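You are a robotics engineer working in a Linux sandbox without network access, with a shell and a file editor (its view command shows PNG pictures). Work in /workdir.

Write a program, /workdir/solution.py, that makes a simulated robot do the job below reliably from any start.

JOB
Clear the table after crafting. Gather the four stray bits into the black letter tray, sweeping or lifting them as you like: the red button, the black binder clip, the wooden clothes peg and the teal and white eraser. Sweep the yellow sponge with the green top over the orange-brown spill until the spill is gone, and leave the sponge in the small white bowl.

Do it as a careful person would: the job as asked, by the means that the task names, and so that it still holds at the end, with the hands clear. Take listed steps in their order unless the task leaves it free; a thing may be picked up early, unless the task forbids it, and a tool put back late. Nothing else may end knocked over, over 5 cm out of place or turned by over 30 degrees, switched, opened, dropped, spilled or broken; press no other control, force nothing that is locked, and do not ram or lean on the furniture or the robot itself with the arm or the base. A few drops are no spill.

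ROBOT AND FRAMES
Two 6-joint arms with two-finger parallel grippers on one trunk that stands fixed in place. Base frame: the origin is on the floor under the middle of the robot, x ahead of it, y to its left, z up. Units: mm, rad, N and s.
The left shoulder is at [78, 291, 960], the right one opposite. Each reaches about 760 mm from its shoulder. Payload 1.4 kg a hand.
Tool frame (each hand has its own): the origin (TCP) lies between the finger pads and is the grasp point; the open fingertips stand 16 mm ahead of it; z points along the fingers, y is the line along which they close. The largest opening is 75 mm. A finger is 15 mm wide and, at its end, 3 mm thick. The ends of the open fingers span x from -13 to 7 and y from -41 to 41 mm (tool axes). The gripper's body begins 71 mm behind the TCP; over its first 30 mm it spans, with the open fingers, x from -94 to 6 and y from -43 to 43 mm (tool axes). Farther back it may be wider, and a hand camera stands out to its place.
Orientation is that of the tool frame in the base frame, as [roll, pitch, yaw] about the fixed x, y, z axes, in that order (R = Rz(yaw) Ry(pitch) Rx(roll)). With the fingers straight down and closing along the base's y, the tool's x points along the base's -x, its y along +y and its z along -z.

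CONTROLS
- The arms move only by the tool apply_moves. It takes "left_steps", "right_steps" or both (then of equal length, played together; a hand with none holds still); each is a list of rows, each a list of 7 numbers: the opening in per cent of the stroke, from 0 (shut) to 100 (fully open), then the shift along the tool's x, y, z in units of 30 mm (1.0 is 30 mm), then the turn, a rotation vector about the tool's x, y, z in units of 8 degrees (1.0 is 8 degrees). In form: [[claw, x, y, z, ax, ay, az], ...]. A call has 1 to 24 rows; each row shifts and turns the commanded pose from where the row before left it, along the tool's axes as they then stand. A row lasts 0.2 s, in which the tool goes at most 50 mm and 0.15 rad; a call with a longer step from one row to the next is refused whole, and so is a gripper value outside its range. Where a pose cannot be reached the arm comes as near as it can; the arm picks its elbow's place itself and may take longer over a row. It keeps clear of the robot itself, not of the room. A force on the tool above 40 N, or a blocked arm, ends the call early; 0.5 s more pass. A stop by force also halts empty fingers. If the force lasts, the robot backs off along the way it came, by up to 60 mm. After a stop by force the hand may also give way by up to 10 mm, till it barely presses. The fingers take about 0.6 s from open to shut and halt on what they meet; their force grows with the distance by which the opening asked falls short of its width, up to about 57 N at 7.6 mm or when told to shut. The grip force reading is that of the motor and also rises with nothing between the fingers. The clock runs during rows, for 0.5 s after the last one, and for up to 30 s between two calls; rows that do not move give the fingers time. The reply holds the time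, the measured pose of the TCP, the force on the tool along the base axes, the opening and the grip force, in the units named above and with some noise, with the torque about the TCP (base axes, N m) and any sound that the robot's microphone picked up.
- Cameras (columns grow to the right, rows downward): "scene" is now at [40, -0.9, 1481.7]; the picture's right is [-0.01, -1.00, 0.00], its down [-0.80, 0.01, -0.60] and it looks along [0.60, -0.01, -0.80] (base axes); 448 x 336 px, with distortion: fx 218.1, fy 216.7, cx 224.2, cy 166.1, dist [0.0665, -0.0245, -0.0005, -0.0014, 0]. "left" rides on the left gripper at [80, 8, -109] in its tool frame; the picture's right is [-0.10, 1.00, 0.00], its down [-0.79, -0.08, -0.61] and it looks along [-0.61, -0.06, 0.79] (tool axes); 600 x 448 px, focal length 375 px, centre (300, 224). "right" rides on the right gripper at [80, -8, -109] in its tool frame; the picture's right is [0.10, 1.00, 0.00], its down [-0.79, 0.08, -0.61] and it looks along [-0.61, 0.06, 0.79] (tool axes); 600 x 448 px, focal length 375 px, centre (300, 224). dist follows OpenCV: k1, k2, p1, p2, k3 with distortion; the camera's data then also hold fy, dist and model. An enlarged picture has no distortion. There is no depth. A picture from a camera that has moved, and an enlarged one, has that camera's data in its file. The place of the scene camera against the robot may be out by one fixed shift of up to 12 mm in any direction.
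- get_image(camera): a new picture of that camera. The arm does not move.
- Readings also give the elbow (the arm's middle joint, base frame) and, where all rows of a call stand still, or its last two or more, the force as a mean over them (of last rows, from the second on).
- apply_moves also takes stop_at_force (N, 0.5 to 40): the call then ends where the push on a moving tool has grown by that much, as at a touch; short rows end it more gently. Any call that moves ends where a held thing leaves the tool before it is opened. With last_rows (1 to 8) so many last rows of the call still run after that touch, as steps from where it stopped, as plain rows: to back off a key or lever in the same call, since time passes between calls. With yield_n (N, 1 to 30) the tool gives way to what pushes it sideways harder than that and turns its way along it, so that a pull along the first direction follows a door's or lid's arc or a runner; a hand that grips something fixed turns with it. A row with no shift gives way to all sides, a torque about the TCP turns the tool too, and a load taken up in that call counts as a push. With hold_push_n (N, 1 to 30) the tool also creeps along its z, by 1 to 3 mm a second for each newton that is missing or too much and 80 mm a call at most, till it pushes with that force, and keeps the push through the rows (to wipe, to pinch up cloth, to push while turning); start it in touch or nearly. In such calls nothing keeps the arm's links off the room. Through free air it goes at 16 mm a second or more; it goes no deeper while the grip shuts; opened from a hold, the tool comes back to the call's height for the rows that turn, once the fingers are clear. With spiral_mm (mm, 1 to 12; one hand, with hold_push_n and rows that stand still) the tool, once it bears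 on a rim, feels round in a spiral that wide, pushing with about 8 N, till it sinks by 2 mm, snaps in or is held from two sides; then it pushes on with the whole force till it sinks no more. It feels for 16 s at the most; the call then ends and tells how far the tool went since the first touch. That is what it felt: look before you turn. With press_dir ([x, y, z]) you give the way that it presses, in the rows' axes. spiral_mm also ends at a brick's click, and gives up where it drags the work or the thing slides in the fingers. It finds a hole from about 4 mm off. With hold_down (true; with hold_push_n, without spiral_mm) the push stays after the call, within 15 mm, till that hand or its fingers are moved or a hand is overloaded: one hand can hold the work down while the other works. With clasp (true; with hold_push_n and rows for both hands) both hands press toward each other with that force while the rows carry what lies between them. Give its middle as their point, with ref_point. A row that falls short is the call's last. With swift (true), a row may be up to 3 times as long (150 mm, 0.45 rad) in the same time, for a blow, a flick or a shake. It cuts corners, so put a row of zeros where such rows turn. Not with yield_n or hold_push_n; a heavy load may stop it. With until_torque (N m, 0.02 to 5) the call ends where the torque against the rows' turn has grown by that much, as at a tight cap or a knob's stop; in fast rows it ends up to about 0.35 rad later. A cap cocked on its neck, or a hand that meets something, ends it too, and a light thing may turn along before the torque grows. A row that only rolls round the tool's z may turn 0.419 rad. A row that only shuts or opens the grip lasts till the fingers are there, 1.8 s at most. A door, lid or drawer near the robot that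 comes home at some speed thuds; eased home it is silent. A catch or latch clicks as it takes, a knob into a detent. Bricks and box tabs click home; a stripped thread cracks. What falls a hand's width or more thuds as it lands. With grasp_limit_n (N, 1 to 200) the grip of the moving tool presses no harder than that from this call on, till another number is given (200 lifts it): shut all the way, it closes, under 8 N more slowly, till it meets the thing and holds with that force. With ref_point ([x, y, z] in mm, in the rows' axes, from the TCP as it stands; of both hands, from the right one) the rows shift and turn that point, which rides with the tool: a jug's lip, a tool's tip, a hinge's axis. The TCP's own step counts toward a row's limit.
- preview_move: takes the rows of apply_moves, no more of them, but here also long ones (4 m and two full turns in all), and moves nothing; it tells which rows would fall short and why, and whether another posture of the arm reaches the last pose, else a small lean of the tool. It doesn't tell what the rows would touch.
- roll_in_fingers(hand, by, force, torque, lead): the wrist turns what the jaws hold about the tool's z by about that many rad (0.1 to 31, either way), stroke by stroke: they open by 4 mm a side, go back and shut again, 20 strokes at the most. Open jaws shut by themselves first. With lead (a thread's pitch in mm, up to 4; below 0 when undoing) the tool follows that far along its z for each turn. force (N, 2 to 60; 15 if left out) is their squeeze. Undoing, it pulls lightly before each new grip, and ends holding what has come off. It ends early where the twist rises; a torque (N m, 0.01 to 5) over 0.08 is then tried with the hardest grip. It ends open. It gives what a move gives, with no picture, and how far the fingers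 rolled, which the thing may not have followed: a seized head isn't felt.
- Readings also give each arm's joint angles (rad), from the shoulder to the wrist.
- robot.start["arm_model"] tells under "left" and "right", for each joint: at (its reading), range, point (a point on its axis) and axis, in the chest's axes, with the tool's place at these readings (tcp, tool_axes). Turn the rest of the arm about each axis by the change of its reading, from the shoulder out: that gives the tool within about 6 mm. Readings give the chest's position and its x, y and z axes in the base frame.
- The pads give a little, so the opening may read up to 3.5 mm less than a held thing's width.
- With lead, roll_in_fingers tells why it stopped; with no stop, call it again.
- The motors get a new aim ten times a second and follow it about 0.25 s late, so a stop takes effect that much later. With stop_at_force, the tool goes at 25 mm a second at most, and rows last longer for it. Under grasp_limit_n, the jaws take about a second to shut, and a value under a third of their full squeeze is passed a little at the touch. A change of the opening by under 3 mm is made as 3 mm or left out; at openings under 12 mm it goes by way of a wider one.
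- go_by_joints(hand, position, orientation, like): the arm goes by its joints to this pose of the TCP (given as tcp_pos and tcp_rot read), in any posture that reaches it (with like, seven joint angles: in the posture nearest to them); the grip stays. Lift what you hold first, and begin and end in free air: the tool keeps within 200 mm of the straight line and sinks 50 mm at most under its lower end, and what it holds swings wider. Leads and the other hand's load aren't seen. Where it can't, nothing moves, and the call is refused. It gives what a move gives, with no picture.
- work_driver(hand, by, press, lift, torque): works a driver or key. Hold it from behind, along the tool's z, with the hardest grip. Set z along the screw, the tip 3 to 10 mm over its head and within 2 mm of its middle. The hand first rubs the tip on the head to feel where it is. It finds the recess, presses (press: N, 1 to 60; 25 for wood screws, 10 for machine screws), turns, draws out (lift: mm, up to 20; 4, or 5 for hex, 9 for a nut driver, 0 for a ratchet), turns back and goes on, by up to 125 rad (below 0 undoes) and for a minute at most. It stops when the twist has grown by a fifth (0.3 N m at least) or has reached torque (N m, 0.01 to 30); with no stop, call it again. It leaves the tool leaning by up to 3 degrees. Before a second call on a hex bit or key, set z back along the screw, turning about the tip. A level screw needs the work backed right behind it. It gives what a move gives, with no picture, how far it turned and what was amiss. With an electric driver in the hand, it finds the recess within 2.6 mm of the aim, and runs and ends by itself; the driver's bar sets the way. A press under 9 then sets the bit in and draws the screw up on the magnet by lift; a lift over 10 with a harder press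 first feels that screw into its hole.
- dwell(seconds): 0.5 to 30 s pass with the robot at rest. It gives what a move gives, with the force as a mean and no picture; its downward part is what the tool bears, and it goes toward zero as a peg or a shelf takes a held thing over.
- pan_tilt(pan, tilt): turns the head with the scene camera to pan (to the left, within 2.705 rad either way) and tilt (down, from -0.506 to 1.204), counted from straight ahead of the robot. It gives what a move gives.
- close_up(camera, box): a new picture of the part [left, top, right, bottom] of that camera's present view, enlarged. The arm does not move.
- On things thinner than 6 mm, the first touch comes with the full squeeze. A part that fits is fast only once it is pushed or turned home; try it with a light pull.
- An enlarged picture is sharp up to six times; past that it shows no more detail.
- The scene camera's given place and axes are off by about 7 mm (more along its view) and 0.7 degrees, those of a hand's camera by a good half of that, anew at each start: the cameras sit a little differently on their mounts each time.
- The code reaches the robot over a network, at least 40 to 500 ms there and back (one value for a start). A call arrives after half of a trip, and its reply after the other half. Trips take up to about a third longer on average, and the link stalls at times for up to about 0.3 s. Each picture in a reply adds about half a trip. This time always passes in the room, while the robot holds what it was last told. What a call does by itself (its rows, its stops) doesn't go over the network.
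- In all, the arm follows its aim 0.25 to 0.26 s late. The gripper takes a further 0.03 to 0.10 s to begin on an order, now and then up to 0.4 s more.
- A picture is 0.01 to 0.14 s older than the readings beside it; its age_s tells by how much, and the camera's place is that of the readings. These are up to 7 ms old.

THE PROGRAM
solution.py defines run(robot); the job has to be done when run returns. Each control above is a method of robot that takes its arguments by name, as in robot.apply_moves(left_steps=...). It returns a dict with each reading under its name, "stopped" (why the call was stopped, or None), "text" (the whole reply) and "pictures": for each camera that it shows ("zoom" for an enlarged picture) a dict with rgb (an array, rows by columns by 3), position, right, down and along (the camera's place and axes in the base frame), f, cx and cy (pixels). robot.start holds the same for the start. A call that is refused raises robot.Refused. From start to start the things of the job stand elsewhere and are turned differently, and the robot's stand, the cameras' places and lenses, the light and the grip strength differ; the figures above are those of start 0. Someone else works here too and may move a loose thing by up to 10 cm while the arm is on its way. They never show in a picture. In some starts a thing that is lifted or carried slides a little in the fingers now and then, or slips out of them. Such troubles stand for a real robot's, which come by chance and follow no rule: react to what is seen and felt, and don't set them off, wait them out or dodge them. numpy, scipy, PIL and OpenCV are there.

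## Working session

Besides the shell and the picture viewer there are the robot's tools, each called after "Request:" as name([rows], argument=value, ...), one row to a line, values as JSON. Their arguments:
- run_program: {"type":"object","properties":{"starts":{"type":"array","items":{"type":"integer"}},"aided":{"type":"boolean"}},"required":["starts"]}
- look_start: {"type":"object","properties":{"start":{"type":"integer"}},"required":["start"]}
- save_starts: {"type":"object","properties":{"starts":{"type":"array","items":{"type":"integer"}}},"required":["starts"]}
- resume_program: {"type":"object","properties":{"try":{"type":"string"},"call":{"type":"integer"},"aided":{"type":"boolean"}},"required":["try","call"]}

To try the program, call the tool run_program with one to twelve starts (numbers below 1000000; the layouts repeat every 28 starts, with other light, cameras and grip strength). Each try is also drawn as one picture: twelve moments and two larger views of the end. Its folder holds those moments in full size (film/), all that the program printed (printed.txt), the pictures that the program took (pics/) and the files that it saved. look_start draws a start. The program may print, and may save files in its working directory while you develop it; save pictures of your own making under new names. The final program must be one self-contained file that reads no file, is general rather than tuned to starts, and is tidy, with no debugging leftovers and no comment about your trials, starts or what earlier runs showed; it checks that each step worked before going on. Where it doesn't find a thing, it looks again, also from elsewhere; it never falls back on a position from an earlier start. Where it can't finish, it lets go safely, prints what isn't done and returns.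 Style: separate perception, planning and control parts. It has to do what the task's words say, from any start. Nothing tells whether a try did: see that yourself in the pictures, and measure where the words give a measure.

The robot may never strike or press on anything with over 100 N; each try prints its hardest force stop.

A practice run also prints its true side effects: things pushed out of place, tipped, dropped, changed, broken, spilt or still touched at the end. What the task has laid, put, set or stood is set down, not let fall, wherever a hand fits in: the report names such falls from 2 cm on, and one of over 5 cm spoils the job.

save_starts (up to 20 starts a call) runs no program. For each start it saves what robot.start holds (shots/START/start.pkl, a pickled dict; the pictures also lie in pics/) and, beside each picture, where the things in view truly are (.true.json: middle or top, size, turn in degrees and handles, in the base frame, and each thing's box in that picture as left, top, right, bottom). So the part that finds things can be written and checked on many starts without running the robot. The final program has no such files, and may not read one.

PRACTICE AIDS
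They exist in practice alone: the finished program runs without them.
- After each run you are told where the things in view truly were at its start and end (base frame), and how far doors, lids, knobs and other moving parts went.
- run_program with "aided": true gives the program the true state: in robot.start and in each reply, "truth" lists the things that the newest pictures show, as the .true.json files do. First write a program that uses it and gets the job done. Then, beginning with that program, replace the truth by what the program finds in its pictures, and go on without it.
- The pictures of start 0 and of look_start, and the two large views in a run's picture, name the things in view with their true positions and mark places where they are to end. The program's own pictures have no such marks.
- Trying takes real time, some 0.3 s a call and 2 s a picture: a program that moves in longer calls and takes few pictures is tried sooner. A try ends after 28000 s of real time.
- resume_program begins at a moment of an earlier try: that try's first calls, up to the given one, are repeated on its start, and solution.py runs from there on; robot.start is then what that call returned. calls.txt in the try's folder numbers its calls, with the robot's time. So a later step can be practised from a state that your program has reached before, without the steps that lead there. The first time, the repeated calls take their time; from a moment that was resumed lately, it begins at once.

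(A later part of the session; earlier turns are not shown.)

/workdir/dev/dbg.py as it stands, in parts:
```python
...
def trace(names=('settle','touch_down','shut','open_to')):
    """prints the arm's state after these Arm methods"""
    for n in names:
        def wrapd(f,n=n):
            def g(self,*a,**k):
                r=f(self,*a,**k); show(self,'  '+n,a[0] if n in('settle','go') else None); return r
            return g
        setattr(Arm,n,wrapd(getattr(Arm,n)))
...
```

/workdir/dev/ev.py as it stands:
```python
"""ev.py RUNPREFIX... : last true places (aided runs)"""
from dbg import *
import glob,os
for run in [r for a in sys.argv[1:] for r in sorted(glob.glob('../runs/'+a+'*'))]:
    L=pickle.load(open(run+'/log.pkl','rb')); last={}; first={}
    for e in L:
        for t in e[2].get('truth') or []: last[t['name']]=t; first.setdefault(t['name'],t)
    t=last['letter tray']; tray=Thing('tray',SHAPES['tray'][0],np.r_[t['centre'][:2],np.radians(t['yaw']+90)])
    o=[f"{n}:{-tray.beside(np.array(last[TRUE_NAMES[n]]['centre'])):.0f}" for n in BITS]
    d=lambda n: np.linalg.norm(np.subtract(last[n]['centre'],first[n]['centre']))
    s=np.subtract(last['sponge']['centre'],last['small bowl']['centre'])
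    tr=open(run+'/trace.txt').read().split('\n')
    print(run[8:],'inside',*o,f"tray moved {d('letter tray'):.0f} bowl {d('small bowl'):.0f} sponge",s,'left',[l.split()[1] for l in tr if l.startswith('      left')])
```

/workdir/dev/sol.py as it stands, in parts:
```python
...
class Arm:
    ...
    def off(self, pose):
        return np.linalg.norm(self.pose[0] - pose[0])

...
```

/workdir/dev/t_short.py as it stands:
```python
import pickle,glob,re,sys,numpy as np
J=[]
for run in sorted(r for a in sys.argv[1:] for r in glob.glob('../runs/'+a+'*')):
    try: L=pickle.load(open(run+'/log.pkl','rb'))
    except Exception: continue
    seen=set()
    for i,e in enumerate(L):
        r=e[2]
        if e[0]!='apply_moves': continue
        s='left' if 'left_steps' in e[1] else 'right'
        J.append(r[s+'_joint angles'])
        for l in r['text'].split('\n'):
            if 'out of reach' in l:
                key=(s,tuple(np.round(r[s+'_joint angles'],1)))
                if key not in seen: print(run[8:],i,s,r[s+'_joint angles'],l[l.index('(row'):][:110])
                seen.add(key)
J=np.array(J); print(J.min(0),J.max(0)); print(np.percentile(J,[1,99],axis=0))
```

Request:
run_program(starts=[7,9,10,12,18,19,20,23,24,25,26,27], aided=true)

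```text
start 7: the program ran to its end; ended at 496 s after 305 calls; force stops 0; side effects: none; picture: runs/027_start7/film.png
truly, at the start (base frame, mm): button middle [451.0, 211.0, 762.0], turned 39.0 degrees; letter tray middle [520.0, 71.0, 792.0], turned 89.0 degrees; binder clip middle [570.0, 256.0, 772.0], turned 10.0 degrees; clothes peg middle [513.0, 353.0, 765.0], turned -106.0 degrees; eraser middle [433.0, 257.0, 766.0], turned 131.0 degrees; sponge middle [451.0, -369.0, 776.0]; small bowl middle [608.0, -346.0, 783.0], turned 151.0 degrees; clothes peg jaw middle [520.0, 346.0, 765.0], turned to -0.0 degrees (shut 0.0, open 22.0)
truly, at the end (base frame, mm): button middle [430.0, 8.0, 766.0], turned 32.0 degrees; letter tray middle [520.0, 71.0, 792.0], turned 89.0 degrees; clothes peg middle [449.0, 115.0, 769.0], turned -90.0 degrees; eraser middle [551.0, 113.0, 770.0], turned -168.0 degrees; sponge middle [606.0, -349.0, 821.0]; small bowl middle [608.0, -346.0, 783.0], turned 151.0 degrees
truly, parts that move: clothes peg jaw turns from 0 (shut) to 22 (open) degrees: -0 at the start, -0 to -0 on the way, -0 at the end; binder clip jaw turns from 0 (shut) to 40 (open) degrees: -0 at the start, -0 to 14.6 on the way, -0 at the end; glue gun switch slides from 0 (shut) to 8 (open) mm: 0 at the start, 0 to 0 on the way, 0 at the end; loaded glue stick slides from 0 (shut) to 50 (open) mm: 0 at the start, 0 to 0 on the way, 0 at the end; glue gun trigger slides from 0 (shut) to 12 (open) mm: -0 at the start, -0 to -0 on the way, -0 at the end

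start 9: the program ran to its end; ended at 513 s after 311 calls; force stops 0; side effects: none; picture: runs/027_start9/film.png
truly, at the start (base frame, mm): button middle [390.0, 301.0, 762.0], turned -4.0 degrees; letter tray middle [503.0, 60.0, 792.0], turned 96.0 degrees; binder clip middle [372.0, 236.0, 772.0], turned 12.0 degrees; clothes peg middle [525.0, 248.0, 765.0], turned -140.0 degrees; eraser middle [479.0, 339.0, 766.0], turned -144.0 degrees; sponge middle [419.0, -393.0, 776.0]; small bowl middle [574.0, -304.0, 783.0], turned 67.0 degrees; binder clip jaw middle [376.0, 247.0, 772.0], turned to -0.0 degrees (shut 0.0, open 40.0)
truly, at the end (base frame, mm): button middle [483.0, 119.0, 766.0], turned -124.0 degrees; letter tray middle [501.0, 60.0, 792.0], turned 97.0 degrees; clothes peg middle [428.0, 98.0, 769.0], turned 130.0 degrees; eraser middle [409.0, 13.0, 770.0], turned -145.0 degrees; sponge middle [574.0, -298.0, 820.0]; small bowl middle [574.0, -304.0, 783.0], turned 67.0 degrees
truly, parts that move: binder clip jaw turns from 0 (shut) to 40 (open) degrees: -0 at the start, -0 to 13.4 on the way, -0 at the end; clothes peg jaw turns from 0 (shut) to 22 (open) degrees: -0 at the start, -0 to -0 on the way, -0 at the end; glue gun switch slides from 0 (shut) to 8 (open) mm: 0 at the start, 0 to 0 on the way, 0 at the end; loaded glue stick slides from 0 (shut) to 50 (open) mm: 0 at the start, 0 to 0 on the way, 0 at the end; glue gun trigger slides from 0 (shut) to 12 (open) mm: -0 at the start, -0 to -0 on the way, -0 at the end

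start 10: the program ran to its end; ended at 504 s after 294 calls; force stops 0; side effects: none; picture: runs/027_start10/film.png
truly, at the start (base frame, mm): button middle [450.0, 135.0, 762.0], turned 179.0 degrees; letter tray middle [490.0, 0.0, 792.0], turned -90.0 degrees; binder clip middle [445.0, 227.0, 772.0], turned 150.0 degrees; clothes peg middle [509.0, 193.0, 765.0], turned 141.0 degrees; eraser middle [461.0, 320.0, 766.0], turned 56.0 degrees; sponge middle [545.0, -261.0, 776.0]; small bowl middle [561.0, -405.0, 783.0], turned -126.0 degrees; binder clip jaw middle [434.0, 221.0, 772.0], turned to -0.0 degrees (shut 0.0, open 40.0); clothes peg jaw middle [500.0, 190.0, 765.0], turned to -0.0 degrees (shut 0.0, open 22.0)
truly, at the end (base frame, mm): button middle [476.0, 14.0, 766.0], turned -62.0 degrees; letter tray middle [488.0, -2.0, 792.0], turned -89.0 degrees; clothes peg middle [442.0, -23.0, 769.0], turned 141.0 degrees; eraser middle [396.0, -63.0, 770.0], turned 56.0 degrees; sponge middle [565.0, -405.0, 821.0]; small bowl middle [561.0, -405.0, 783.0], turned -126.0 degrees
truly, parts that move: binder clip jaw turns from 0 (shut) to 40 (open) degrees: -0 at the start, -0 to 13.1 on the way, -0 at the end; clothes peg jaw turns from 0 (shut) to 22 (open) degrees: -0 at the start, -0 to -0 on the way, -0 at the end; glue gun switch slides from 0 (shut) to 8 (open) mm: 0 at the start, 0 to 0 on the way, 0 at the end; loaded glue stick slides from 0 (shut) to 50 (open) mm: 0 at the start, 0 to 0 on the way, 0 at the end; glue gun trigger slides from 0 (shut) to 12 (open) mm: -0 at the start, -0 to -0 on the way, -0 at the end

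start 12: the program ran to its end; ended at 644 s after 308 calls; force stops 0; side effects: none; picture: runs/027_start12/film.png
truly, at the start (base frame, mm): button middle [384.0, 258.0, 762.0], turned -129.0 degrees; letter tray middle [490.0, 50.0, 792.0], turned -90.0 degrees; binder clip middle [495.0, 290.0, 772.0], turned 30.0 degrees; clothes peg middle [503.0, 232.0, 765.0], turned 150.0 degrees; eraser middle [481.0, 349.0, 766.0], turned 89.0 degrees; sponge middle [479.0, -386.0, 776.0]; small bowl middle [560.0, -270.0, 783.0], turned -90.0 degrees; clothes peg jaw middle [495.0, 227.0, 765.0], turned to -0.0 degrees (shut 0.0, open 22.0); binder clip jaw middle [495.0, 302.0, 772.0], turned to -0.0 degrees (shut 0.0, open 40.0)
truly, at the end (base frame, mm): letter tray middle [490.0, 49.0, 792.0], turned -90.0 degrees; eraser middle [416.0, 21.0, 770.0], turned 178.0 degrees; sponge middle [559.0, -272.0, 821.0]; small bowl middle [560.0, -270.0, 783.0], turned -90.0 degrees
truly, parts that move: clothes peg jaw turns from 0 (shut) to 22 (open) degrees: -0 at the start, -0 to -0 on the way, -0 at the end; binder clip jaw turns from 0 (shut) to 40 (open) degrees: -0 at the start, -0 to 15.3 on the way, -0 at the end; glue gun switch slides from 0 (shut) to 8 (open) mm: 0 at the start, 0 to 0 on the way, 0 at the end; loaded glue stick slides from 0 (shut) to 50 (open) mm: 0 at the start, 0 to 0 on the way, 0 at the end; glue gun trigger slides from 0 (shut) to 12 (open) mm: -0 at the start, -0 to -0 on the way, -0 at the end

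start 18: the program ran to its end; ended at 538 s after 317 calls; force stops 0; side effects: none; picture: runs/027_start18/film.png
truly, at the start (base frame, mm): button middle [315.0, 241.0, 762.0], turned -107.0 degrees; letter tray middle [440.0, 50.0, 792.0], turned -90.0 degrees; binder clip middle [494.0, 204.0, 772.0], turned -16.0 degrees; clothes peg middle [525.0, 271.0, 765.0], turned 48.0 degrees; eraser middle [372.0, 289.0, 766.0], turned -47.0 degrees; sponge middle [328.0, -346.0, 776.0]; small bowl middle [495.0, -385.0, 783.0], turned -169.0 degrees; binder clip jaw middle [502.0, 212.0, 772.0], turned to -0.0 degrees (shut 0.0, open 40.0); clothes peg jaw middle [522.0, 280.0, 765.0], turned to -0.0 degrees (shut 0.0, open 22.0)
truly, at the end (base frame, mm): button middle [428.0, 71.0, 766.0], turned -107.0 degrees; letter tray middle [440.0, 51.0, 792.0], turned -90.0 degrees; clothes peg middle [395.0, 0.0, 769.0], turned 62.0 degrees; eraser middle [374.0, 91.0, 770.0], turned -47.0 degrees; sponge middle [502.0, -383.0, 819.0]; small bowl middle [495.0, -385.0, 783.0], turned -169.0 degrees
truly, parts that move: binder clip jaw turns from 0 (shut) to 40 (open) degrees: -0 at the start, -0 to 10 on the way, -0 at the end; clothes peg jaw turns from 0 (shut) to 22 (open) degrees: -0 at the start, -0 to -0 on the way, -0 at the end; glue gun switch slides from 0 (shut) to 8 (open) mm: 0 at the start, 0 to 0 on the way, 0 at the end; loaded glue stick slides from 0 (shut) to 50 (open) mm: 0 at the start, 0 to 0 on the way, 0 at the end; glue gun trigger slides from 0 (shut) to 12 (open) mm: -0 at the start, -0 to -0 on the way, -0 at the end

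start 19: the program ran to its end; ended at 551 s after 305 calls; force stops 0; side effects: none; picture: runs/027_start19/film.png
truly, at the start (base frame, mm): button middle [442.0, 293.0, 762.0], turned -107.0 degrees; letter tray middle [484.0, 1.0, 792.0], turned 97.0 degrees; binder clip middle [569.0, 275.0, 772.0], turned -123.0 degrees; clothes peg middle [515.0, 271.0, 765.0], turned -127.0 degrees; eraser middle [437.0, 358.0, 766.0], turned -20.0 degrees; sponge middle [435.0, -387.0, 776.0]; small bowl middle [563.0, -419.0, 783.0], turned -82.0 degrees; clothes peg jaw middle [519.0, 263.0, 765.0], turned to -0.0 degrees (shut 0.0, open 22.0); binder clip jaw middle [575.0, 264.0, 772.0], turned to -0.0 degrees (shut 0.0, open 40.0)
truly, at the end (base frame, mm): letter tray middle [482.0, 0.0, 792.0], turned 97.0 degrees; clothes peg middle [498.0, 12.0, 769.0], turned 52.0 degrees; eraser middle [420.0, -69.0, 770.0], turned 71.0 degrees; sponge middle [566.0, -417.0, 820.0]; small bowl middle [563.0, -419.0, 783.0], turned -82.0 degrees
truly, parts that move: clothes peg jaw turns from 0 (shut) to 22 (open) degrees: -0 at the start, -0 to -0 on the way, -0 at the end; binder clip jaw turns from 0 (shut) to 40 (open) degrees: -0 at the start, -0 to 10 on the way, -0 at the end; glue gun switch slides from 0 (shut) to 8 (open) mm: 0 at the start, 0 to 0 on the way, 0 at the end; loaded glue stick slides from 0 (shut) to 50 (open) mm: 0 at the start, 0 to 0 on the way, 0 at the end; glue gun trigger slides from 0 (shut) to 12 (open) mm: -0 at the start, -0 to -0 on the way, -0 at the end

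start 20: the program ran to its end; ended at 523 s after 310 calls; force stops 0; side effects: none; picture: runs/027_start20/film.png
truly, at the start (base frame, mm): button middle [443.0, 306.0, 762.0], turned 60.0 degrees; letter tray middle [490.0, 0.0, 792.0], turned -90.0 degrees; binder clip middle [548.0, 267.0, 772.0], turned 86.0 degrees; clothes peg middle [489.0, 284.0, 765.0], turned 75.0 degrees; eraser middle [454.0, 149.0, 766.0], turned -24.0 degrees; sponge middle [425.0, -417.0, 776.0]; small bowl middle [561.0, -375.0, 783.0], turned 169.0 degrees; clothes peg jaw middle [482.0, 291.0, 765.0], turned to -0.0 degrees (shut 0.0, open 22.0); binder clip jaw middle [538.0, 274.0, 772.0], turned to -0.0 degrees (shut 0.0, open 40.0)
truly, at the end (base frame, mm): button middle [484.0, 34.0, 766.0], turned 179.0 degrees; letter tray middle [489.0, 2.0, 792.0], turned -90.0 degrees; binder clip middle [462.0, -18.0, 776.0], turned 62.0 degrees; clothes peg middle [398.0, 38.0, 769.0], turned -46.0 degrees; eraser middle [571.0, 22.0, 770.0], turned 29.0 degrees; sponge middle [565.0, -370.0, 819.0]; small bowl middle [561.0, -375.0, 783.0], turned 169.0 degrees
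truly, parts that move: clothes peg jaw turns from 0 (shut) to 22 (open) degrees: -0 at the start, -0 to -0 on the way, -0 at the end; binder clip jaw turns from 0 (shut) to 40 (open) degrees: -0 at the start, -0 to 11.2 on the way, -0 at the end; glue gun switch slides from 0 (shut) to 8 (open) mm: 0 at the start, 0 to 0 on the way, 0 at the end; loaded glue stick slides from 0 (shut) to 50 (open) mm: 0 at the start, 0 to 0 on the way, 0 at the end; glue gun trigger slides from 0 (shut) to 12 (open) mm: -0 at the start, -0 to -0 on the way, -0 at the end

start 23: the program ran to its end; ended at 521 s after 312 calls; force stops 0; side effects: none; picture: runs/027_start23/film.png
truly, at the start (base frame, mm): button middle [505.0, 273.0, 762.0], turned -130.0 degrees; letter tray middle [502.0, 61.0, 792.0], turned 80.0 degrees; binder clip middle [553.0, 242.0, 772.0], turned 74.0 degrees; clothes peg middle [418.0, 268.0, 765.0], turned -109.0 degrees; eraser middle [352.0, 284.0, 766.0], turned -92.0 degrees; sponge middle [381.0, -270.0, 776.0]; small bowl middle [506.0, -393.0, 783.0], turned 169.0 degrees; clothes peg jaw middle [424.0, 261.0, 765.0], turned to -0.0 degrees (shut 0.0, open 22.0); binder clip jaw middle [545.0, 250.0, 772.0], turned to -0.0 degrees (shut 0.0, open 40.0)
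truly, at the end (base frame, mm): letter tray middle [502.0, 61.0, 792.0], turned 80.0 degrees; clothes peg middle [422.0, 33.0, 769.0], turned -136.0 degrees; eraser middle [422.0, 115.0, 770.0], turned 157.0 degrees; sponge middle [506.0, -396.0, 820.0]; small bowl middle [506.0, -393.0, 783.0], turned 169.0 degrees
truly, parts that move: clothes peg jaw turns from 0 (shut) to 22 (open) degrees: -0 at the start, -0 to -0 on the way, -0 at the end; binder clip jaw turns from 0 (shut) to 40 (open) degrees: -0 at the start, -0 to 14 on the way, -0 at the end; glue gun switch slides from 0 (shut) to 8 (open) mm: 0 at the start, 0 to 0 on the way, 0 at the end; loaded glue stick slides from 0 (shut) to 50 (open) mm: 0 at the start, 0 to 0 on the way, 0 at the end; glue gun trigger slides from 0 (shut) to 12 (open) mm: -0 at the start, -0 to -0 on the way, -0 at the end

start 24: the program ran to its end; ended at 609 s after 354 calls; force stops 0; side effects: none; picture: runs/027_start24/film.png
truly, at the start (base frame, mm): button middle [511.0, 199.0, 762.0], turned 118.0 degrees; letter tray middle [490.0, -50.0, 792.0], turned -90.0 degrees; binder clip middle [488.0, 164.0, 772.0], turned 131.0 degrees; clothes peg middle [553.0, 98.0, 765.0], turned 154.0 degrees; eraser middle [399.0, 144.0, 766.0], turned -136.0 degrees; sponge middle [396.0, -512.0, 776.0]; small bowl middle [573.0, -285.0, 783.0], turned 89.0 degrees; binder clip jaw middle [476.0, 162.0, 772.0], turned to -0.0 degrees (shut 0.0, open 40.0); clothes peg jaw middle [545.0, 92.0, 765.0], turned to -0.0 degrees (shut 0.0, open 22.0)
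truly, at the end (base frame, mm): letter tray middle [491.0, -49.0, 792.0], turned -90.0 degrees; eraser middle [482.0, -21.0, 770.0], turned 28.0 degrees; sponge middle [567.0, -355.0, 819.0]; small bowl middle [559.0, -351.0, 783.0], turned 89.0 degrees
truly, parts that move: binder clip jaw turns from 0 (shut) to 40 (open) degrees: -0 at the start, -0 to 19.6 on the way, -0 at the end; clothes peg jaw turns from 0 (shut) to 22 (open) degrees: -0 at the start, -0 to -0 on the way, -0 at the end; glue gun switch slides from 0 (shut) to 8 (open) mm: 0 at the start, 0 to 0 on the way, 0 at the end; glue gun trigger slides from 0 (shut) to 12 (open) mm: -0 at the start, -0 to -0 on the way, -0 at the end; loaded glue stick slides from 0 (shut) to 50 (open) mm: 0 at the start, 0 to 0 on the way, 0 at the end
[71] Setback: the bowl has been moved.

start 25: the program ran to its end; ended at 505 s after 264 calls; force stops 0; side effects: none; picture: runs/027_start25/film.png
truly, at the start (base frame, mm): button middle [390.0, 193.0, 762.0], turned 138.0 degrees; letter tray middle [495.0, 10.0, 792.0], turned 77.0 degrees; binder clip middle [437.0, 252.0, 772.0], turned -38.0 degrees; clothes peg middle [570.0, 302.0, 765.0], turned 8.0 degrees; eraser middle [370.0, 292.0, 766.0], turned -92.0 degrees; sponge middle [423.0, -356.0, 776.0]; small bowl middle [591.0, -398.0, 783.0], turned 91.0 degrees; binder clip jaw middle [448.0, 257.0, 772.0], turned to -0.0 degrees (shut 0.0, open 40.0); clothes peg jaw middle [573.0, 311.0, 765.0], turned to -0.0 degrees (shut 0.0, open 22.0)
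truly, at the end (base frame, mm): button middle [447.0, 31.0, 766.0], turned -14.0 degrees; letter tray middle [483.0, -42.0, 792.0], turned 76.0 degrees; clothes peg middle [459.0, -18.0, 769.0], turned -37.0 degrees; eraser middle [506.0, 15.0, 770.0], turned -107.0 degrees; sponge middle [598.0, -403.0, 809.0]; small bowl middle [589.0, -400.0, 783.0], turned 88.0 degrees
truly, parts that move: binder clip jaw turns from 0 (shut) to 40 (open) degrees: -0 at the start, -0 to 16.2 on the way, -0 at the end; clothes peg jaw turns from 0 (shut) to 22 (open) degrees: -0 at the start, -0 to -0 on the way, -0 at the end; glue gun switch slides from 0 (shut) to 8 (open) mm: 0 at the start, 0 to 0 on the way, 0 at the end; loaded glue stick slides from 0 (shut) to 50 (open) mm: 0 at the start, 0 to 0 on the way, 0 at the end; glue gun trigger slides from 0 (shut) to 12 (open) mm: -0 at the start, -0 to -0 on the way, -0 at the end
[264] Not done: the spill is not gone.

start 26: the program ran to its end; ended at 510 s after 314 calls; force stops 0; side effects: none; picture: runs/027_start26/film.png
truly, at the start (base frame, mm): button middle [446.0, 181.0, 762.0], turned 163.0 degrees; letter tray middle [440.0, -50.0, 792.0], turned -90.0 degrees; binder clip middle [432.0, 86.0, 772.0], turned 176.0 degrees; clothes peg middle [501.0, 292.0, 765.0], turned -36.0 degrees; eraser middle [309.0, 291.0, 766.0], turned 97.0 degrees; sponge middle [326.0, -458.0, 776.0]; small bowl middle [518.0, -472.0, 783.0], turned -117.0 degrees; clothes peg jaw middle [509.0, 297.0, 765.0], turned to -0.0 degrees (shut 0.0, open 22.0); binder clip jaw middle [425.0, 76.0, 772.0], turned to -0.0 degrees (shut 0.0, open 40.0)
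truly, at the end (base frame, mm): button middle [426.0, 2.0, 766.0], turned 131.0 degrees; letter tray middle [439.0, -63.0, 792.0], turned -91.0 degrees; binder clip middle [435.0, -23.0, 776.0], turned 21.0 degrees; clothes peg middle [368.0, -22.0, 769.0], turned -52.0 degrees; eraser middle [368.0, -101.0, 770.0], turned -113.0 degrees; sponge middle [521.0, -464.0, 809.0]; small bowl middle [518.0, -472.0, 783.0], turned -117.0 degrees
truly, parts that move: clothes peg jaw turns from 0 (shut) to 22 (open) degrees: -0 at the start, -0 to -0 on the way, -0 at the end; binder clip jaw turns from 0 (shut) to 40 (open) degrees: -0 at the start, -0 to 14.4 on the way, -0 at the end; glue gun switch slides from 0 (shut) to 8 (open) mm: 0 at the start, 0 to 0 on the way, 0 at the end; loaded glue stick slides from 0 (shut) to 50 (open) mm: 0 at the start, 0 to 0 on the way, 0 at the end; glue gun trigger slides from 0 (shut) to 12 (open) mm: -0 at the start, -0 to -0 on the way, -0 at the end

start 27: the program ran to its end; ended at 585 s after 355 calls; force stops 0; side effects: none; picture: runs/027_start27/film.png
truly, at the start (base frame, mm): button middle [543.0, 139.0, 762.0], turned -136.0 degrees; letter tray middle [501.0, -34.0, 792.0], turned -86.0 degrees; binder clip middle [480.0, 233.0, 772.0], turned 175.0 degrees; clothes peg middle [554.0, 196.0, 765.0], turned -154.0 degrees; eraser middle [394.0, 187.0, 766.0], turned 85.0 degrees; sponge middle [569.0, -313.0, 776.0]; small bowl middle [532.0, -503.0, 783.0], turned 82.0 degrees; binder clip jaw middle [473.0, 223.0, 772.0], turned to -0.0 degrees (shut 0.0, open 40.0)
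truly, at the end (base frame, mm): letter tray middle [501.0, -35.0, 792.0], turned -86.0 degrees; clothes peg middle [438.0, -58.0, 769.0], turned -174.0 degrees; eraser middle [418.0, -3.0, 770.0], turned 86.0 degrees; sponge middle [530.0, -506.0, 821.0]; small bowl middle [532.0, -503.0, 783.0], turned 82.0 degrees
truly, parts that move: binder clip jaw turns from 0 (shut) to 40 (open) degrees: -0 at the start, -0 to 13.2 on the way, -0 at the end; clothes peg jaw turns from 0 (shut) to 22 (open) degrees: -0 at the start, -0 to -0 on the way, -0 at the end; glue gun switch slides from 0 (shut) to 8 (open) mm: 0 at the start, 0 to 0 on the way, 0 at the end; loaded glue stick slides from 0 (shut) to 50 (open) mm: 0 at the start, 0 to 0 on the way, 0 at the end; glue gun trigger slides from 0 (shut) to 12 (open) mm: -0 at the start, -0 to -0 on the way, -0 at the end
[321] Setback: the sponge has not settled in the bowl.
```

```bash
cd /workdir/dev; python ev.py 027; python t_short.py 027 | cut -c1-200; tail -42 ../runs/027_start25/trace.txt | cut -c1-200; echo; sed -n '/use_sponge/,$p' ../runs/027_start27/trace.txt | cut -c1-200
```

```text
027_start10 inside button:94 clip:67 peg:90 eraser:51 tray moved 3 bowl 0 sponge [ 4.  0. 38.] left ['0']
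027_start12 inside button:66 clip:74 peg:88 eraser:76 tray moved 1 bowl 0 sponge [-1. -2. 38.] left ['0']
027_start18 inside button:90 clip:94 peg:59 eraser:70 tray moved 1 bowl 0 sponge [ 7.  2. 36.] left ['0']
027_start19 inside button:51 clip:74 peg:100 eraser:49 tray moved 2 bowl 0 sponge [ 3.  2. 37.] left ['0']
027_start20 inside button:78 clip:90 peg:59 eraser:68 tray moved 2 bowl 0 sponge [ 4.  5. 36.] left ['0']
027_start23 inside button:91 clip:74 peg:69 eraser:62 tray moved 0 bowl 0 sponge [ 0. -3. 37.] left ['0']
027_start24 inside button:57 clip:81 peg:57 eraser:82 tray moved 1 bowl 67 sponge [ 8. -4. 36.] left ['0']
027_start25 inside button:48 clip:65 peg:93 eraser:49 tray moved 53 bowl 3 sponge [ 9. -3. 26.] left []
027_start26 inside button:45 clip:70 peg:70 eraser:71 tray moved 13 bowl 0 sponge [ 3.  8. 26.] left ['0']
027_start27 inside button:51 clip:83 peg:86 eraser:69 tray moved 1 bowl 0 sponge [-2. -3. 38.] left ['0']
027_start7 inside button:45 clip:87 peg:67 eraser:67 tray moved 0 bowl 0 sponge [-2. -3. 38.] left ['0']
027_start9 inside button:49 clip:108 peg:63 eraser:53 tray moved 2 bowl 0 sponge [ 0.  6. 37.] left ['0']
[-1.089 -0.209  0.     0.541 -0.412  1.    -2.002] [0.831 1.134 0.    2.505 1.487 2.171 1.997]
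[[-1.03444  0.16292  0.       0.65812  0.10888  1.246   -1.981  ]
 [ 0.801    1.115    0.       2.276    1.421    1.90836  1.99   ]]
  touch_down t=254.4 tipz 8.9  F [3.3, -2.9, 4.3] gap 21.4 grip 7.9 
  open_to t=262.2 tipz 10.7  F [-2.7, 2.0, -1.1] gap 35.4 grip 0.1 
[133] gather ['peg']
[133] make_room ['peg']
  open_to t=272.6 tipz 94.0  F [2.4, -0.9, -0.6] gap 35.4 grip 0.1 
  settle t=283.4 tipz 20.9 err(tool) [-0.8 -0.5 -0.7] rot [0.  0.  0.2] F [0.3, 0.6, 1.4] gap 35.4 grip 0.0 
  touch_down t=289.2 tipz 2.4  F [2.8, 0.8, 6.0] gap 35.4 grip 0.0 
  shut t=293.1 tipz 2.2  F [-2.6, -0.2, 5.0] gap 12.2 grip 18.4 
  touch_down t=312.8 tipz 8.6  F [0.2, -0.9, 5.0] gap 12.2 grip 15.3 
  open_to t=320.4 tipz 9.8  F [2.1, -1.1, 0.2] gap 26.2 grip 0.1 
[164] gather ['eraser']
[164] make_room ['eraser']
  open_to t=329.7 tipz 97.1  F [3.3, -1.2, -0.2] gap 46.2 grip 0.0 
  settle t=336.8 tipz 22.2 err(tool) [-0.   0.8 -0.2] rot [-0.1  0.1  0.3] F [1.1, 0.9, 1.3] gap 46.2 grip 0.0 
  touch_down t=344.5 tipz -2.2  F [-0.2, 0.7, 5.5] gap 46.2 grip 0.1 
  shut t=348.5 tipz -2.0  F [-1.0, 0.9, 5.0] gap 22.1 grip 16.2 
  touch_down t=366.9 tipz 8.3  F [-0.7, 0.2, 3.8] gap 21.8 grip 17.1 
  open_to t=374.5 tipz 8.6  F [-1.9, 1.2, 0.0] gap 35.7 grip 0.1 
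[196] survey []
      {'tray': [488.0, -46.0], 'bowl': [596.0, -405.0], 'sponge': [426.0, -360.0]} in tray ['button', 'clip', 'peg', 'eraser'] False
[199] use_sponge []
  open_to t=393.5 tipz 108.5  F [0.3, -0.9, 0.9] gap 75.1 grip 0.0 
  settle t=400.9 tipz 40.7 err(tool) [0.7 0.4 0.9] rot [-0.4  0.1  0.1] F [-6.2, 1.6, -0.2] gap 75.1 grip 0.0 
  shut t=408.0 tipz 10.1  F [-2.7, -0.8, 2.9] gap 44.5 grip 5.3 
[211] put_in_bowl []
  settle t=420.8 tipz 66.6 err(tool) [-0.9 -1.  -0.2] rot [ 0.2 -0.4  0.1] F [-7.9, 0.4, -0.9] gap 41.5 grip 5.7 
  touch_down t=431.4 tipz 43.2  F [0.7, -0.3, 4.1] gap 41.5 grip 5.8 
  open_to t=432.6 tipz 42.5  F [0.1, 0.0, 2.5] gap 74.5 grip 0.1 
[226] survey []
      {'tray': [487.0, -47.0], 'bowl': [586.0, -402.0], 'sponge': [601.0, -406.0]} in tray ['button', 'clip', 'peg', 'eraser'] True
[229] use_sponge []
  open_to t=447.9 tipz 151.0  F [-5.7, 0.4, -2.0] gap 74.5 grip 0.1 
  settle t=460.0 tipz 84.8 err(tool) [-0.2 -0.1  0.3] rot [ 0.  -0.   0.1] F [0.4, -0.2, 1.8] gap 74.5 grip 0.1 
  shut t=467.4 tipz 46.1  F [-1.6, -0.1, 0.4] gap 39.4 grip 5.8 
[243] put_in_bowl []
  settle t=480.8 tipz 58.7 err(tool) [-1.2  0.3  0.9] rot [-0.1 -0.4  0. ] F [3.5, -1.2, 3.0] gap 36.4 grip 6.2 
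  touch_down t=492.9 tipz 39.8  F [0.1, -0.3, 4.5] gap 36.4 grip 5.3 
  open_to t=494.2 tipz 35.0  F [-1.5, 0.0, 2.9] gap 75.1 grip 0.0 
[260] survey []
      {'tray': [488.0, -46.0], 'bowl': [587.0, -403.0], 'sponge': [599.0, -408.0]} in tray ['button', 'clip', 'peg', 'eraser'] True
  open_to t=505.0 tipz 191.5  F [-0.3, 0.4, 0.3] gap 74.8 grip 0.0 
[264] Not done: the spill is not gone.

[210] use_sponge []
  open_to t=358.1 tipz 104.6  F [-0.8, 0.0, 0.6] gap 75.0 grip 0.0 
  settle t=364.1 tipz 42.6 err(tool) [-0.5 -0.5 -0.6] rot [ 0.  -0.2 -0.1] F [-0.6, 0.2, 0.9] gap 75.0 grip 0.0 
  shut t=369.8 tipz 7.2  F [-4.6, 0.0, 1.3] gap 47.9 grip 5.7 
[224] wipe []
  touch_down t=394.2 tipz 12.3  F [-0.3, -0.1, 2.9] gap 40.3 grip 7.2 
  touch_down t=413.0 tipz 13.5  F [-0.3, -0.2, 3.4] gap 40.3 grip 6.7 
  touch_down t=430.8 tipz 13.9  F [0.9, -1.4, 3.6] gap 40.3 grip 7.3 
  touch_down t=451.2 tipz 11.9  F [-0.9, 0.3, 3.5] gap 40.3 grip 7.2 
  touch_down t=471.9 tipz 11.8  F [-0.6, -1.2, 4.3] gap 40.3 grip 6.2 
  touch_down t=491.4 tipz 13.0  F [0.3, -1.0, 2.9] gap 40.3 grip 7.3 
[297] check_spill []
      left 0
[302] put_in_bowl []
  settle t=518.6 tipz 62.6 err(tool) [0.3 0.3 0.9] rot [0.1 0.  0.3] F [0.8, 0.4, 1.6] gap 40.3 grip 6.3 
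  touch_down t=527.3 tipz 41.3  F [-1.2, 0.0, 4.6] gap 40.3 grip 7.1 
  open_to t=528.4 tipz 36.5  F [-1.1, -0.5, 2.6] gap 75.0 grip 0.0 
[318] survey []
      {'tray': [506.0, -38.0], 'bowl': [530.0, -507.0], 'sponge': [466.0, -605.0]} in tray ['button', 'clip', 'peg', 'eraser'] False
[321] Setback: the sponge has not settled in the bowl.
  open_to t=538.4 tipz 189.7  F [0.2, 0.5, 0.0] gap 75.0 grip 0.0 
[322] survey []
      {'tray': [506.0, -38.0], 'bowl': [530.0, -507.0], 'sponge': [466.0, -605.0]} in tray ['button', 'clip', 'peg', 'eraser'] False
[325] use_sponge []
  open_to t=546.5 tipz 104.3  F [-4.2, 2.7, -1.3] gap 75.0 grip 0.1 
  settle t=552.1 tipz 41.2 err(tool) [ 1.  -0.7  0.7] rot [ 0.1  0.  -0.1] F [0.4, -1.6, 2.0] gap 75.0 grip 0.1 
  shut t=557.8 tipz 8.5  F [-3.2, 1.5, 1.5] gap 44.5 grip 6.1 
[338] put_in_bowl []
  settle t=570.4 tipz 64.5 err(tool) [ 0.1 -0.7  0.4] rot [ 0.3 -0.   0.2] F [-5.3, 1.7, 0.5] gap 39.5 grip 6.2 
  touch_down t=576.3 tipz 46.8  F [0.7, 0.3, 2.7] gap 39.8 grip 7.1 
  open_to t=577.3 tipz 42.1  F [-0.7, -0.6, 3.5] gap 74.8 grip 0.1 
[352] survey []
      {'tray': [506.0, -37.0], 'bowl': [528.0, -507.0], 'sponge': [528.0, -509.0]} in tray ['button', 'clip', 'peg', 'eraser'] True
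```

View /workdir/runs/027_start25/film.png

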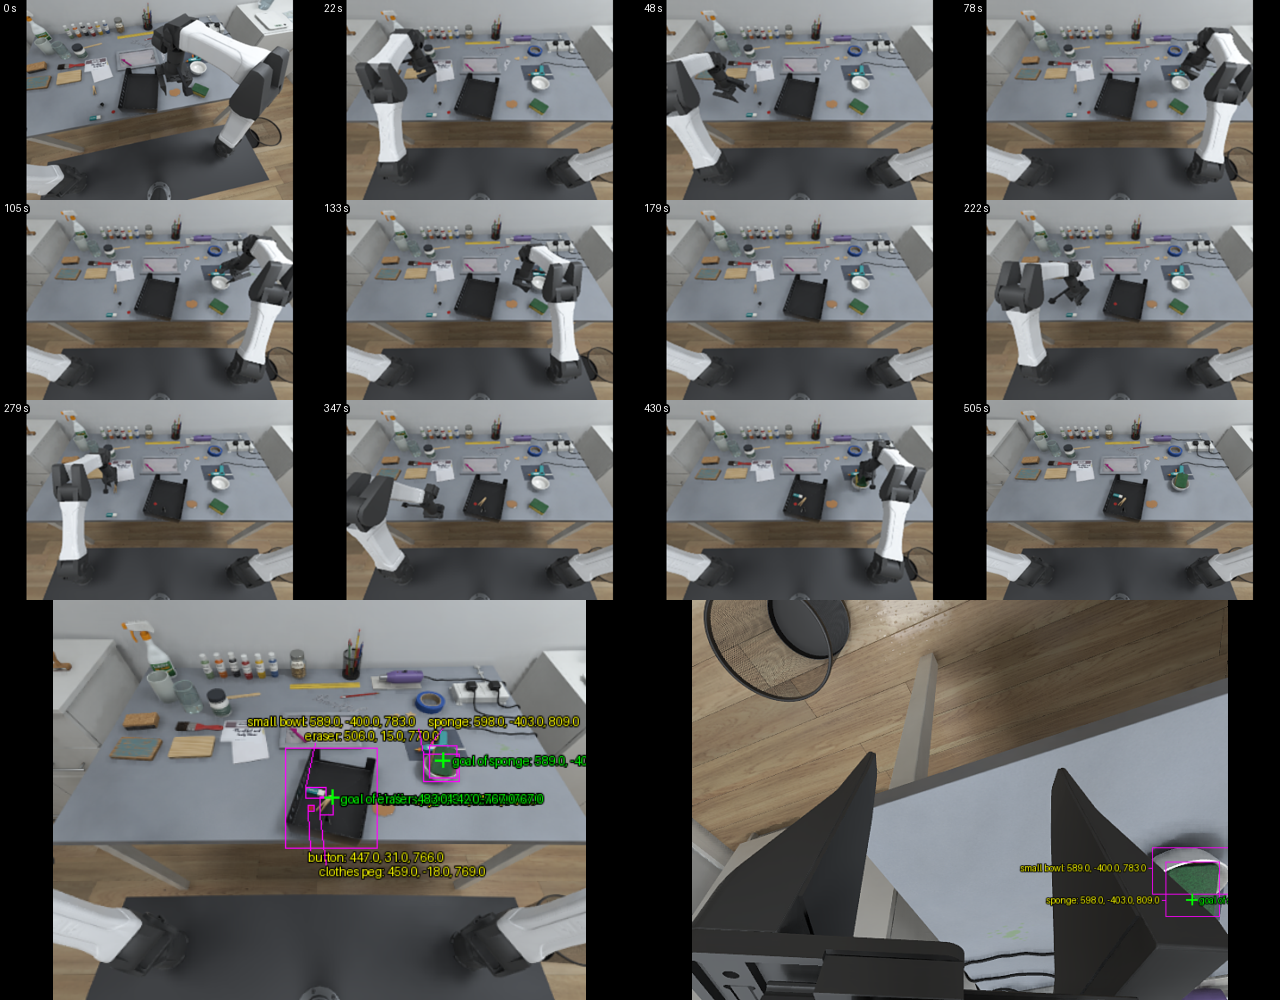

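```bash
cd /workdir/dev; cat moved.py; python moved.py 027_start25 'letter tray' 2>&1 | head -20;  python - <<'E'
from dbg import *
L=pickle.load(open('../runs/027_start27/log.pkl','rb'))
for i in range(300,322):
    n,kw,r=L[i]
    t=[x for x in r.get('truth') or [] if x['name']=='sponge']
    print(i,n,len(kw.get('right_steps',[])),{k:v for k,v in kw.items() if 'steps' not in k and k!='press_dir'},r.get('clock'),r.get('right_tcp_pos'),r.get('right_tcp_rot'),r.get('right_finger_gap'),r.get('right_contact_force'),t and (t[0]['centre'],t[0].get('top_z')), [l for l in r.get('text','').split('\n') if 'ound' in l or 'thud' in l])
E
```

```text
"""when did things move?"""
import pickle,sys,numpy as np
run=sys.argv[1]; names=sys.argv[2:] or ['letter tray','small bowl']
L=pickle.load(open('../runs/'+run+'/log.pkl','rb')); last={}
for i,e in enumerate(L):
    r=e[2]
    if 'clock' in r: rd=r
    for t in r.get('truth') or []:
        if t['name'] in names:
            c=np.array(t['centre'])
            if t['name'] not in last or np.linalg.norm(c-last[t['name']])>1.5:
                last[t['name']]=c; s='left' if 'left_steps' in e[1] else 'right'
                print(i,e[0],[k for k in e[1] if 'steps' not in k],t['name'],c,t.get('yaw'),t.get('tilt'),s,rd[s+'_tcp_pos'],rd[s+'_contact_force'],rd[s+'_finger_gap'])
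0 start [] letter tray [495.  10. 792.] 77.0 0 right [303.3, -136.5, 1016.9] [-0.4, -1.1, -0.3] 75.1
74 apply_moves [] letter tray [484. -42. 792.] 76.0 0 left [389.9, 191.7, 788.8] [-0.2, 0.2, 1.5] 40.1
300 apply_moves 12 {} 508.5 [451.4, -469.7, 891.0] [-3.004, 0.106, -1.648] 40.3 [-2.0, 1.5, 0.2] ([458.0, -461.0, 875.0], 894.0) []
301 apply_moves 1 {} 509.3 [451.0, -472.9, 884.1] [-3.014, 0.108, -1.651] 40.3 [-2.9, 2.3, 0.3] ([457.0, -464.0, 868.0], 887.0) []
302 close_up 0 {'camera': 'scene', 'box': [254, 155, 317, 194]} None None None None None ([457.0, -464.0, 868.0], 887.0) []
303 apply_moves 3 {} 510.8 [525.1, -510.4, 872.4] [-3.021, 0.11, -1.653] 40.3 [-10.7, 4.3, -2.5] ([531.0, -502.0, 856.0], 876.0) []
304 apply_moves 6 {} 512.6 [526.3, -513.4, 848.4] [-3.007, 0.113, -1.646] 40.3 [-5.0, 1.2, 0.9] ([532.0, -507.0, 833.0], 852.0) []
305 apply_moves 7 {} 514.6 [526.9, -510.6, 845.2] [-3.02, 0.111, -1.648] 40.3 [1.8, -2.0, 2.2] ([532.0, -504.0, 829.0], 849.0) []
306 apply_moves 7 {} 516.6 [523.6, -509.8, 842.2] [-3.025, 0.11, -1.648] 40.3 [-8.9, 3.9, -0.5] ([529.0, -503.0, 826.0], 846.0) []
307 apply_moves 7 {} 518.6 [525.1, -510.7, 843.6] [-3.018, 0.11, -1.655] 40.3 [0.8, 0.4, 1.6] ([530.0, -504.0, 827.0], 846.0) []
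308 close_up 0 {'camera': 'scene', 'box': [289, 132, 392, 193]} None None None None None ([530.0, -504.0, 827.0], 846.0) []
309 apply_moves 4 {'hold_push_n': 2.0} 520.2 [526.4, -511.1, 835.8] [-3.011, 0.108, -1.653] 40.3 [-2.3, 1.0, 2.2] ([532.0, -504.0, 820.0], 839.0) []
310 apply_moves 4 {'hold_push_n': 2.0} 521.7 [527.0, -511.1, 833.3] [-3.007, 0.107, -1.653] 40.3 [-2.0, 0.1, 3.0] ([532.0, -504.0, 819.0], 837.0) []
311 apply_moves 4 {'hold_push_n': 2.0} 523.1 [527.2, -510.5, 827.0] [-3.007, 0.107, -1.653] 40.3 [-5.3, 2.4, 3.1] ([533.0, -504.0, 815.0], 835.0) []
312 apply_moves 4 {'hold_push_n': 2.0} 524.5 [528.5, -511.0, 825.0] [-3.003, 0.105, -1.651] 40.3 [-2.8, 1.0, 3.8] ([534.0, -504.0, 813.0], 834.0) []
313 apply_moves 4 {'hold_push_n': 2.0} 525.9 [529.1, -511.1, 823.8] [-3.002, 0.105, -1.651] 40.3 [-1.6, 0.3, 4.1] ([535.0, -505.0, 813.0], 834.0) []
314 apply_moves 4 {'hold_push_n': 2.0} 527.3 [529.2, -511.3, 822.7] [-3.0, 0.105, -1.651] 40.3 [-1.2, 0.0, 4.6] ([535.0, -505.0, 812.0], 834.0) []
315 apply_moves 1 {} 528.4 [528.9, -511.0, 820.1] [-3.0, 0.105, -1.651] 75.0 [-1.1, -0.5, 2.6] ([531.0, -510.0, 809.0], 841.0) []
316 apply_moves 4 {} 529.8 [521.2, -508.2, 847.3] [-3.049, 0.121, -1.658] 75.0 [-0.4, -0.2, -2.6] ([532.0, -511.0, 814.0], 855.0) []
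317 apply_moves 2 {} 530.8 [521.4, -507.9, 872.8] [-3.049, 0.121, -1.656] 75.0 [1.9, -0.3, -3.1] ([539.0, -510.0, 833.0], 877.0) []
318 apply_moves 23 {} 536.1 [203.0, -570.3, 972.6] [3.133, 0.038, 2.623] 75.0 [4.8, -5.9, 2.5] ([471.0, -605.0, 776.0], 792.0) []
319 close_up 0 {'camera': 'scene', 'box': [57, 117, 176, 227]} None None None None None ([471.0, -605.0, 776.0], 792.0) []
320 close_up 0 {'camera': 'scene', 'box': [170, 117, 288, 227]} None None None None None ([471.0, -605.0, 776.0], 792.0) []
321 close_up 0 {'camera': 'scene', 'box': [282, 117, 401, 227]} None None None None None ([471.0, -605.0, 776.0], 792.0) []
```

```bash
cd /workdir/dev; cat > t_rel.py <<'E'
from dbg import *
import glob,re
for run in [r for a in sys.argv[1:] for r in sorted(glob.glob('../runs/'+a+'*'))]:
    L=pickle.load(open(run+'/log.pkl','rb'))
    sp=lambda i: next((x for x in L[i][2].get('truth') or [] if x['name']=='sponge'),None)
    for m in re.finditer(r'\[(\d+)\] put_in_bowl',open(run+'/trace.txt').read()):
        k=int(m.group(1))
        i=next((i for i in range(k,len(L)) if L[i][0]=='apply_moves' and L[i][1].get('right_steps',[[0]])[0][0]==100),None)
        if i is None: continue
        j=max(j for j in range(k,i) if L[j][0]=='close_up')
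        b=next(x for x in L[j][2]['truth'] if x['name']=='small bowl')['centre']
        def f(q):
            s=sp(q)
            return '   ?   ' if s is None else f"{s['centre'][2]:.0f}/{s['top_z']-s['centre'][2]:.0f}"
        s=sp(i-1); r=L[i-1][2]
        R=Rotation.from_euler('xyz',r['right_tcp_rot']).as_matrix()
        print(run[8:],'before',f(j),'n',i-j-1,'pressed',f(i-1),'off(tool)',R.T[:2]@(np.subtract(s['centre'],b)*[1,1,0]),'gap',r['right_finger_gap'],'tcp-c %.0f'%(r['right_tcp_pos'][2]-s['centre'][2]),'open',f(i),'up',*[f(q) for q in range(i+1,min(i+4,len(L)))])
E
python t_rel.py 024 025 026 027; python - <<'E'
from dbg import *
L=pickle.load(open('../runs/027_start27/log.pkl','rb'))
for i in range(308,319):
    r=L[i][2]; t=[x for x in r.get('truth') or [] if x['name']=='sponge'][0]
    if 'right_tcp_pos' in r:
        R=Rotation.from_euler('xyz',r['right_tcp_rot']).as_matrix(); p=np.array(r['right_tcp_pos'])
        print(i,((np.array(t['corners'])-p)@R).round().tolist())
E
```

```text
025_start1 before 822/19 n 5 pressed 812/19 off(tool) [-0.9  1.8] gap 43.0 tcp-c 8 open 820/22 up 820/22 820/22 820/22
025_start11 before 826/19 n 4 pressed 812/24 off(tool) [-6.2  3.1] gap 44.4 tcp-c 12 open 810/31 up 810/31 810/31 810/31
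025_start13 before 831/20 n 7 pressed 812/21 off(tool) [-4.7  4.1] gap 40.7 tcp-c 15 open 809/33 up 809/33 809/33 809/33
025_start3 before 831/18 n 3 pressed 817/18 off(tool) [0. 0.] gap 44.2 tcp-c 8 open 821/17 up 821/17 821/17 821/17
025_start4 before 833/18 n 5 pressed 815/20 off(tool) [-0.5 -1.9] gap 45.6 tcp-c 5 open 820/22 up 820/22 820/22 820/22
025_start5 before 827/18 n 4 pressed 814/20 off(tool) [-0.8  0.4] gap 46.6 tcp-c 10 open 809/33 up 809/33 809/33 809/33
025_start6 before 828/19 n 6 pressed 810/25 off(tool) [-8.2  0.7] gap 41.4 tcp-c 10 open 810/31 up 810/31 810/31 810/31
025_start8 before 831/17 n 4 pressed 817/18 off(tool) [0. 0.] gap 49.5 tcp-c 6 open 821/17 up 821/17 821/17 821/17
026_start0 before 827/19 n 5 pressed 813/20 off(tool) [-2.   0.6] gap 41.7 tcp-c 14 open 813/26 up 813/26 813/26 813/26
026_start14 before 829/17 n 6 pressed 812/23 off(tool) [0.9 2. ] gap 48.8 tcp-c 7 open 809/34 up 809/34 809/34 809/34
026_start15 before 830/19 n 5 pressed 810/26 off(tool) [-6.4  0.5] gap 37.0 tcp-c 12 open 810/31 up 810/31 810/31 810/31
026_start16 before 827/17 n 6 pressed 812/23 off(tool) [1.8 3.6] gap 45.2 tcp-c 6 open 809/35 up 809/35 809/35 809/35
026_start17 before 829/18 n 5 pressed 813/21 off(tool) [-1.9 -0. ] gap 44.5 tcp-c 8 open 812/28 up 812/28 812/28 812/28
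026_start21 before 829/18 n 5 pressed 815/18 off(tool) [-1.3 -0.5] gap 46.7 tcp-c 8 open 821/17 up 821/18 821/21 821/19
026_start22 before 829/17 n 5 pressed 816/17 off(tool) [0. 0.] gap 50.7 tcp-c 6 open 821/16 up 821/16 821/16 821/16
026_start7 before 833/17 n 5 pressed 815/20 off(tool) [-0.2 -1. ] gap 46.4 tcp-c 10 open 821/17 up 821/17 821/17 821/17
026_start7 before 830/19 n 6 pressed 812/23 off(tool) [-9.8  0.1] gap 43.9 tcp-c 16 open 809/32 up 809/32 809/32 809/32
027_start10 before 831/18 n 5 pressed 816/19 off(tool) [0.4 4.4] gap 45.2 tcp-c 12 open 821/17 up 822/21 821/17 821/17
027_start12 before 836/17 n 5 pressed 817/17 off(tool) [0. 0.] gap 52.1 tcp-c 3 open 821/16 up 821/16 821/16 821/16
027_start18 before 830/17 n 5 pressed 815/18 off(tool) [-0.1 -4.1] gap 49.1 tcp-c 7 open 820/18 up 827/29 819/21 819/21
027_start19 before 828/17 n 5 pressed 814/19 off(tool) [-1.8 -0.5] gap 47.0 tcp-c 8 open 820/29 up 820/29 820/29 820/29
027_start20 before 831/17 n 5 pressed 814/20 off(tool) [-2.2  3.9] gap 47.6 tcp-c 3 open 819/20 up 819/20 819/20 819/20
027_start23 before 829/17 n 4 pressed 817/17 off(tool) [-0.6  2.2] gap 48.8 tcp-c 8 open 821/17 up 820/21 820/21 820/21
027_start24 before 831/17 n 4 pressed 816/18 off(tool) [0.5 0.9] gap 47.3 tcp-c 13 open 821/16 up 822/17 819/23 819/23
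027_start25 before 827/19 n 6 pressed 809/26 off(tool) [-9.  -2.4] gap 41.5 tcp-c 14 open 809/33 up 809/33 809/33 809/33
027_start25 before 819/33 n 7 pressed 804/33 off(tool) [-3.7 -0.1] gap 36.4 tcp-c 16 open 809/34 up 809/34 809/34 809/34
027_start26 before 828/17 n 5 pressed 813/22 off(tool) [0.8 1.8] gap 51.8 tcp-c 6 open 809/33 up 809/33 809/33 809/33
027_start27 before 827/19 n 6 pressed 812/22 off(tool) [ 1.7 -3.1] gap 40.3 tcp-c 11 open 809/32 up 814/41 833/44 776/16
027_start27 before 829/20 n 4 pressed 815/19 off(tool) [-0.5  4.9] gap 39.8 tcp-c 14 open 821/17 up 821/18 821/18 821/18
027_start7 before 837/18 n 5 pressed 816/20 off(tool) [ 0.2 -5. ] gap 46.4 tcp-c 12 open 821/25 up 821/25 821/25 821/25
027_start9 before 830/17 n 6 pressed 814/19 off(tool) [-1.1  5. ] gap 46.8 tcp-c 7 open 820/19 up 820/19 820/19 820/19
309 [[-48.0, -30.0, 37.0], [-45.0, 32.0, 28.0], [40.0, 27.0, 18.0], [38.0, -35.0, 28.0]]
310 [[-48.0, -30.0, 35.0], [-45.0, 33.0, 26.0], [39.0, 28.0, 17.0], [37.0, -35.0, 25.0]]
311 [[-49.0, -31.0, 21.0], [-47.0, 28.0, 13.0], [40.0, 26.0, 11.0], [37.0, -36.0, 19.0]]
312 [[-49.0, -31.0, 20.0], [-49.0, 26.0, 3.0], [40.0, 26.0, 9.0], [37.0, -35.0, 17.0]]
313 [[-48.0, -31.0, 19.0], [-49.0, 27.0, 2.0], [39.0, 26.0, 8.0], [37.0, -35.0, 16.0]]
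314 [[-48.0, -32.0, 19.0], [-49.0, 26.0, 3.0], [40.0, 23.0, 7.0], [37.0, -35.0, 14.0]]
315 [[-46.0, -28.0, 26.0], [-44.0, 31.0, 17.0], [47.0, 26.0, -3.0], [45.0, -33.0, 5.0]]
316 [[-37.0, -40.0, 48.0], [-36.0, 20.0, 55.0], [50.0, 23.0, 18.0], [49.0, -36.0, 12.0]]
317 [[-21.0, -57.0, 63.0], [-37.0, 6.0, 71.0], [32.0, 29.0, 18.0], [49.0, -34.0, 12.0]]
318 [[-282.0, 137.0, 208.0], [-224.0, 152.0, 194.0], [-202.0, 65.0, 192.0], [-261.0, 51.0, 194.0]]
```

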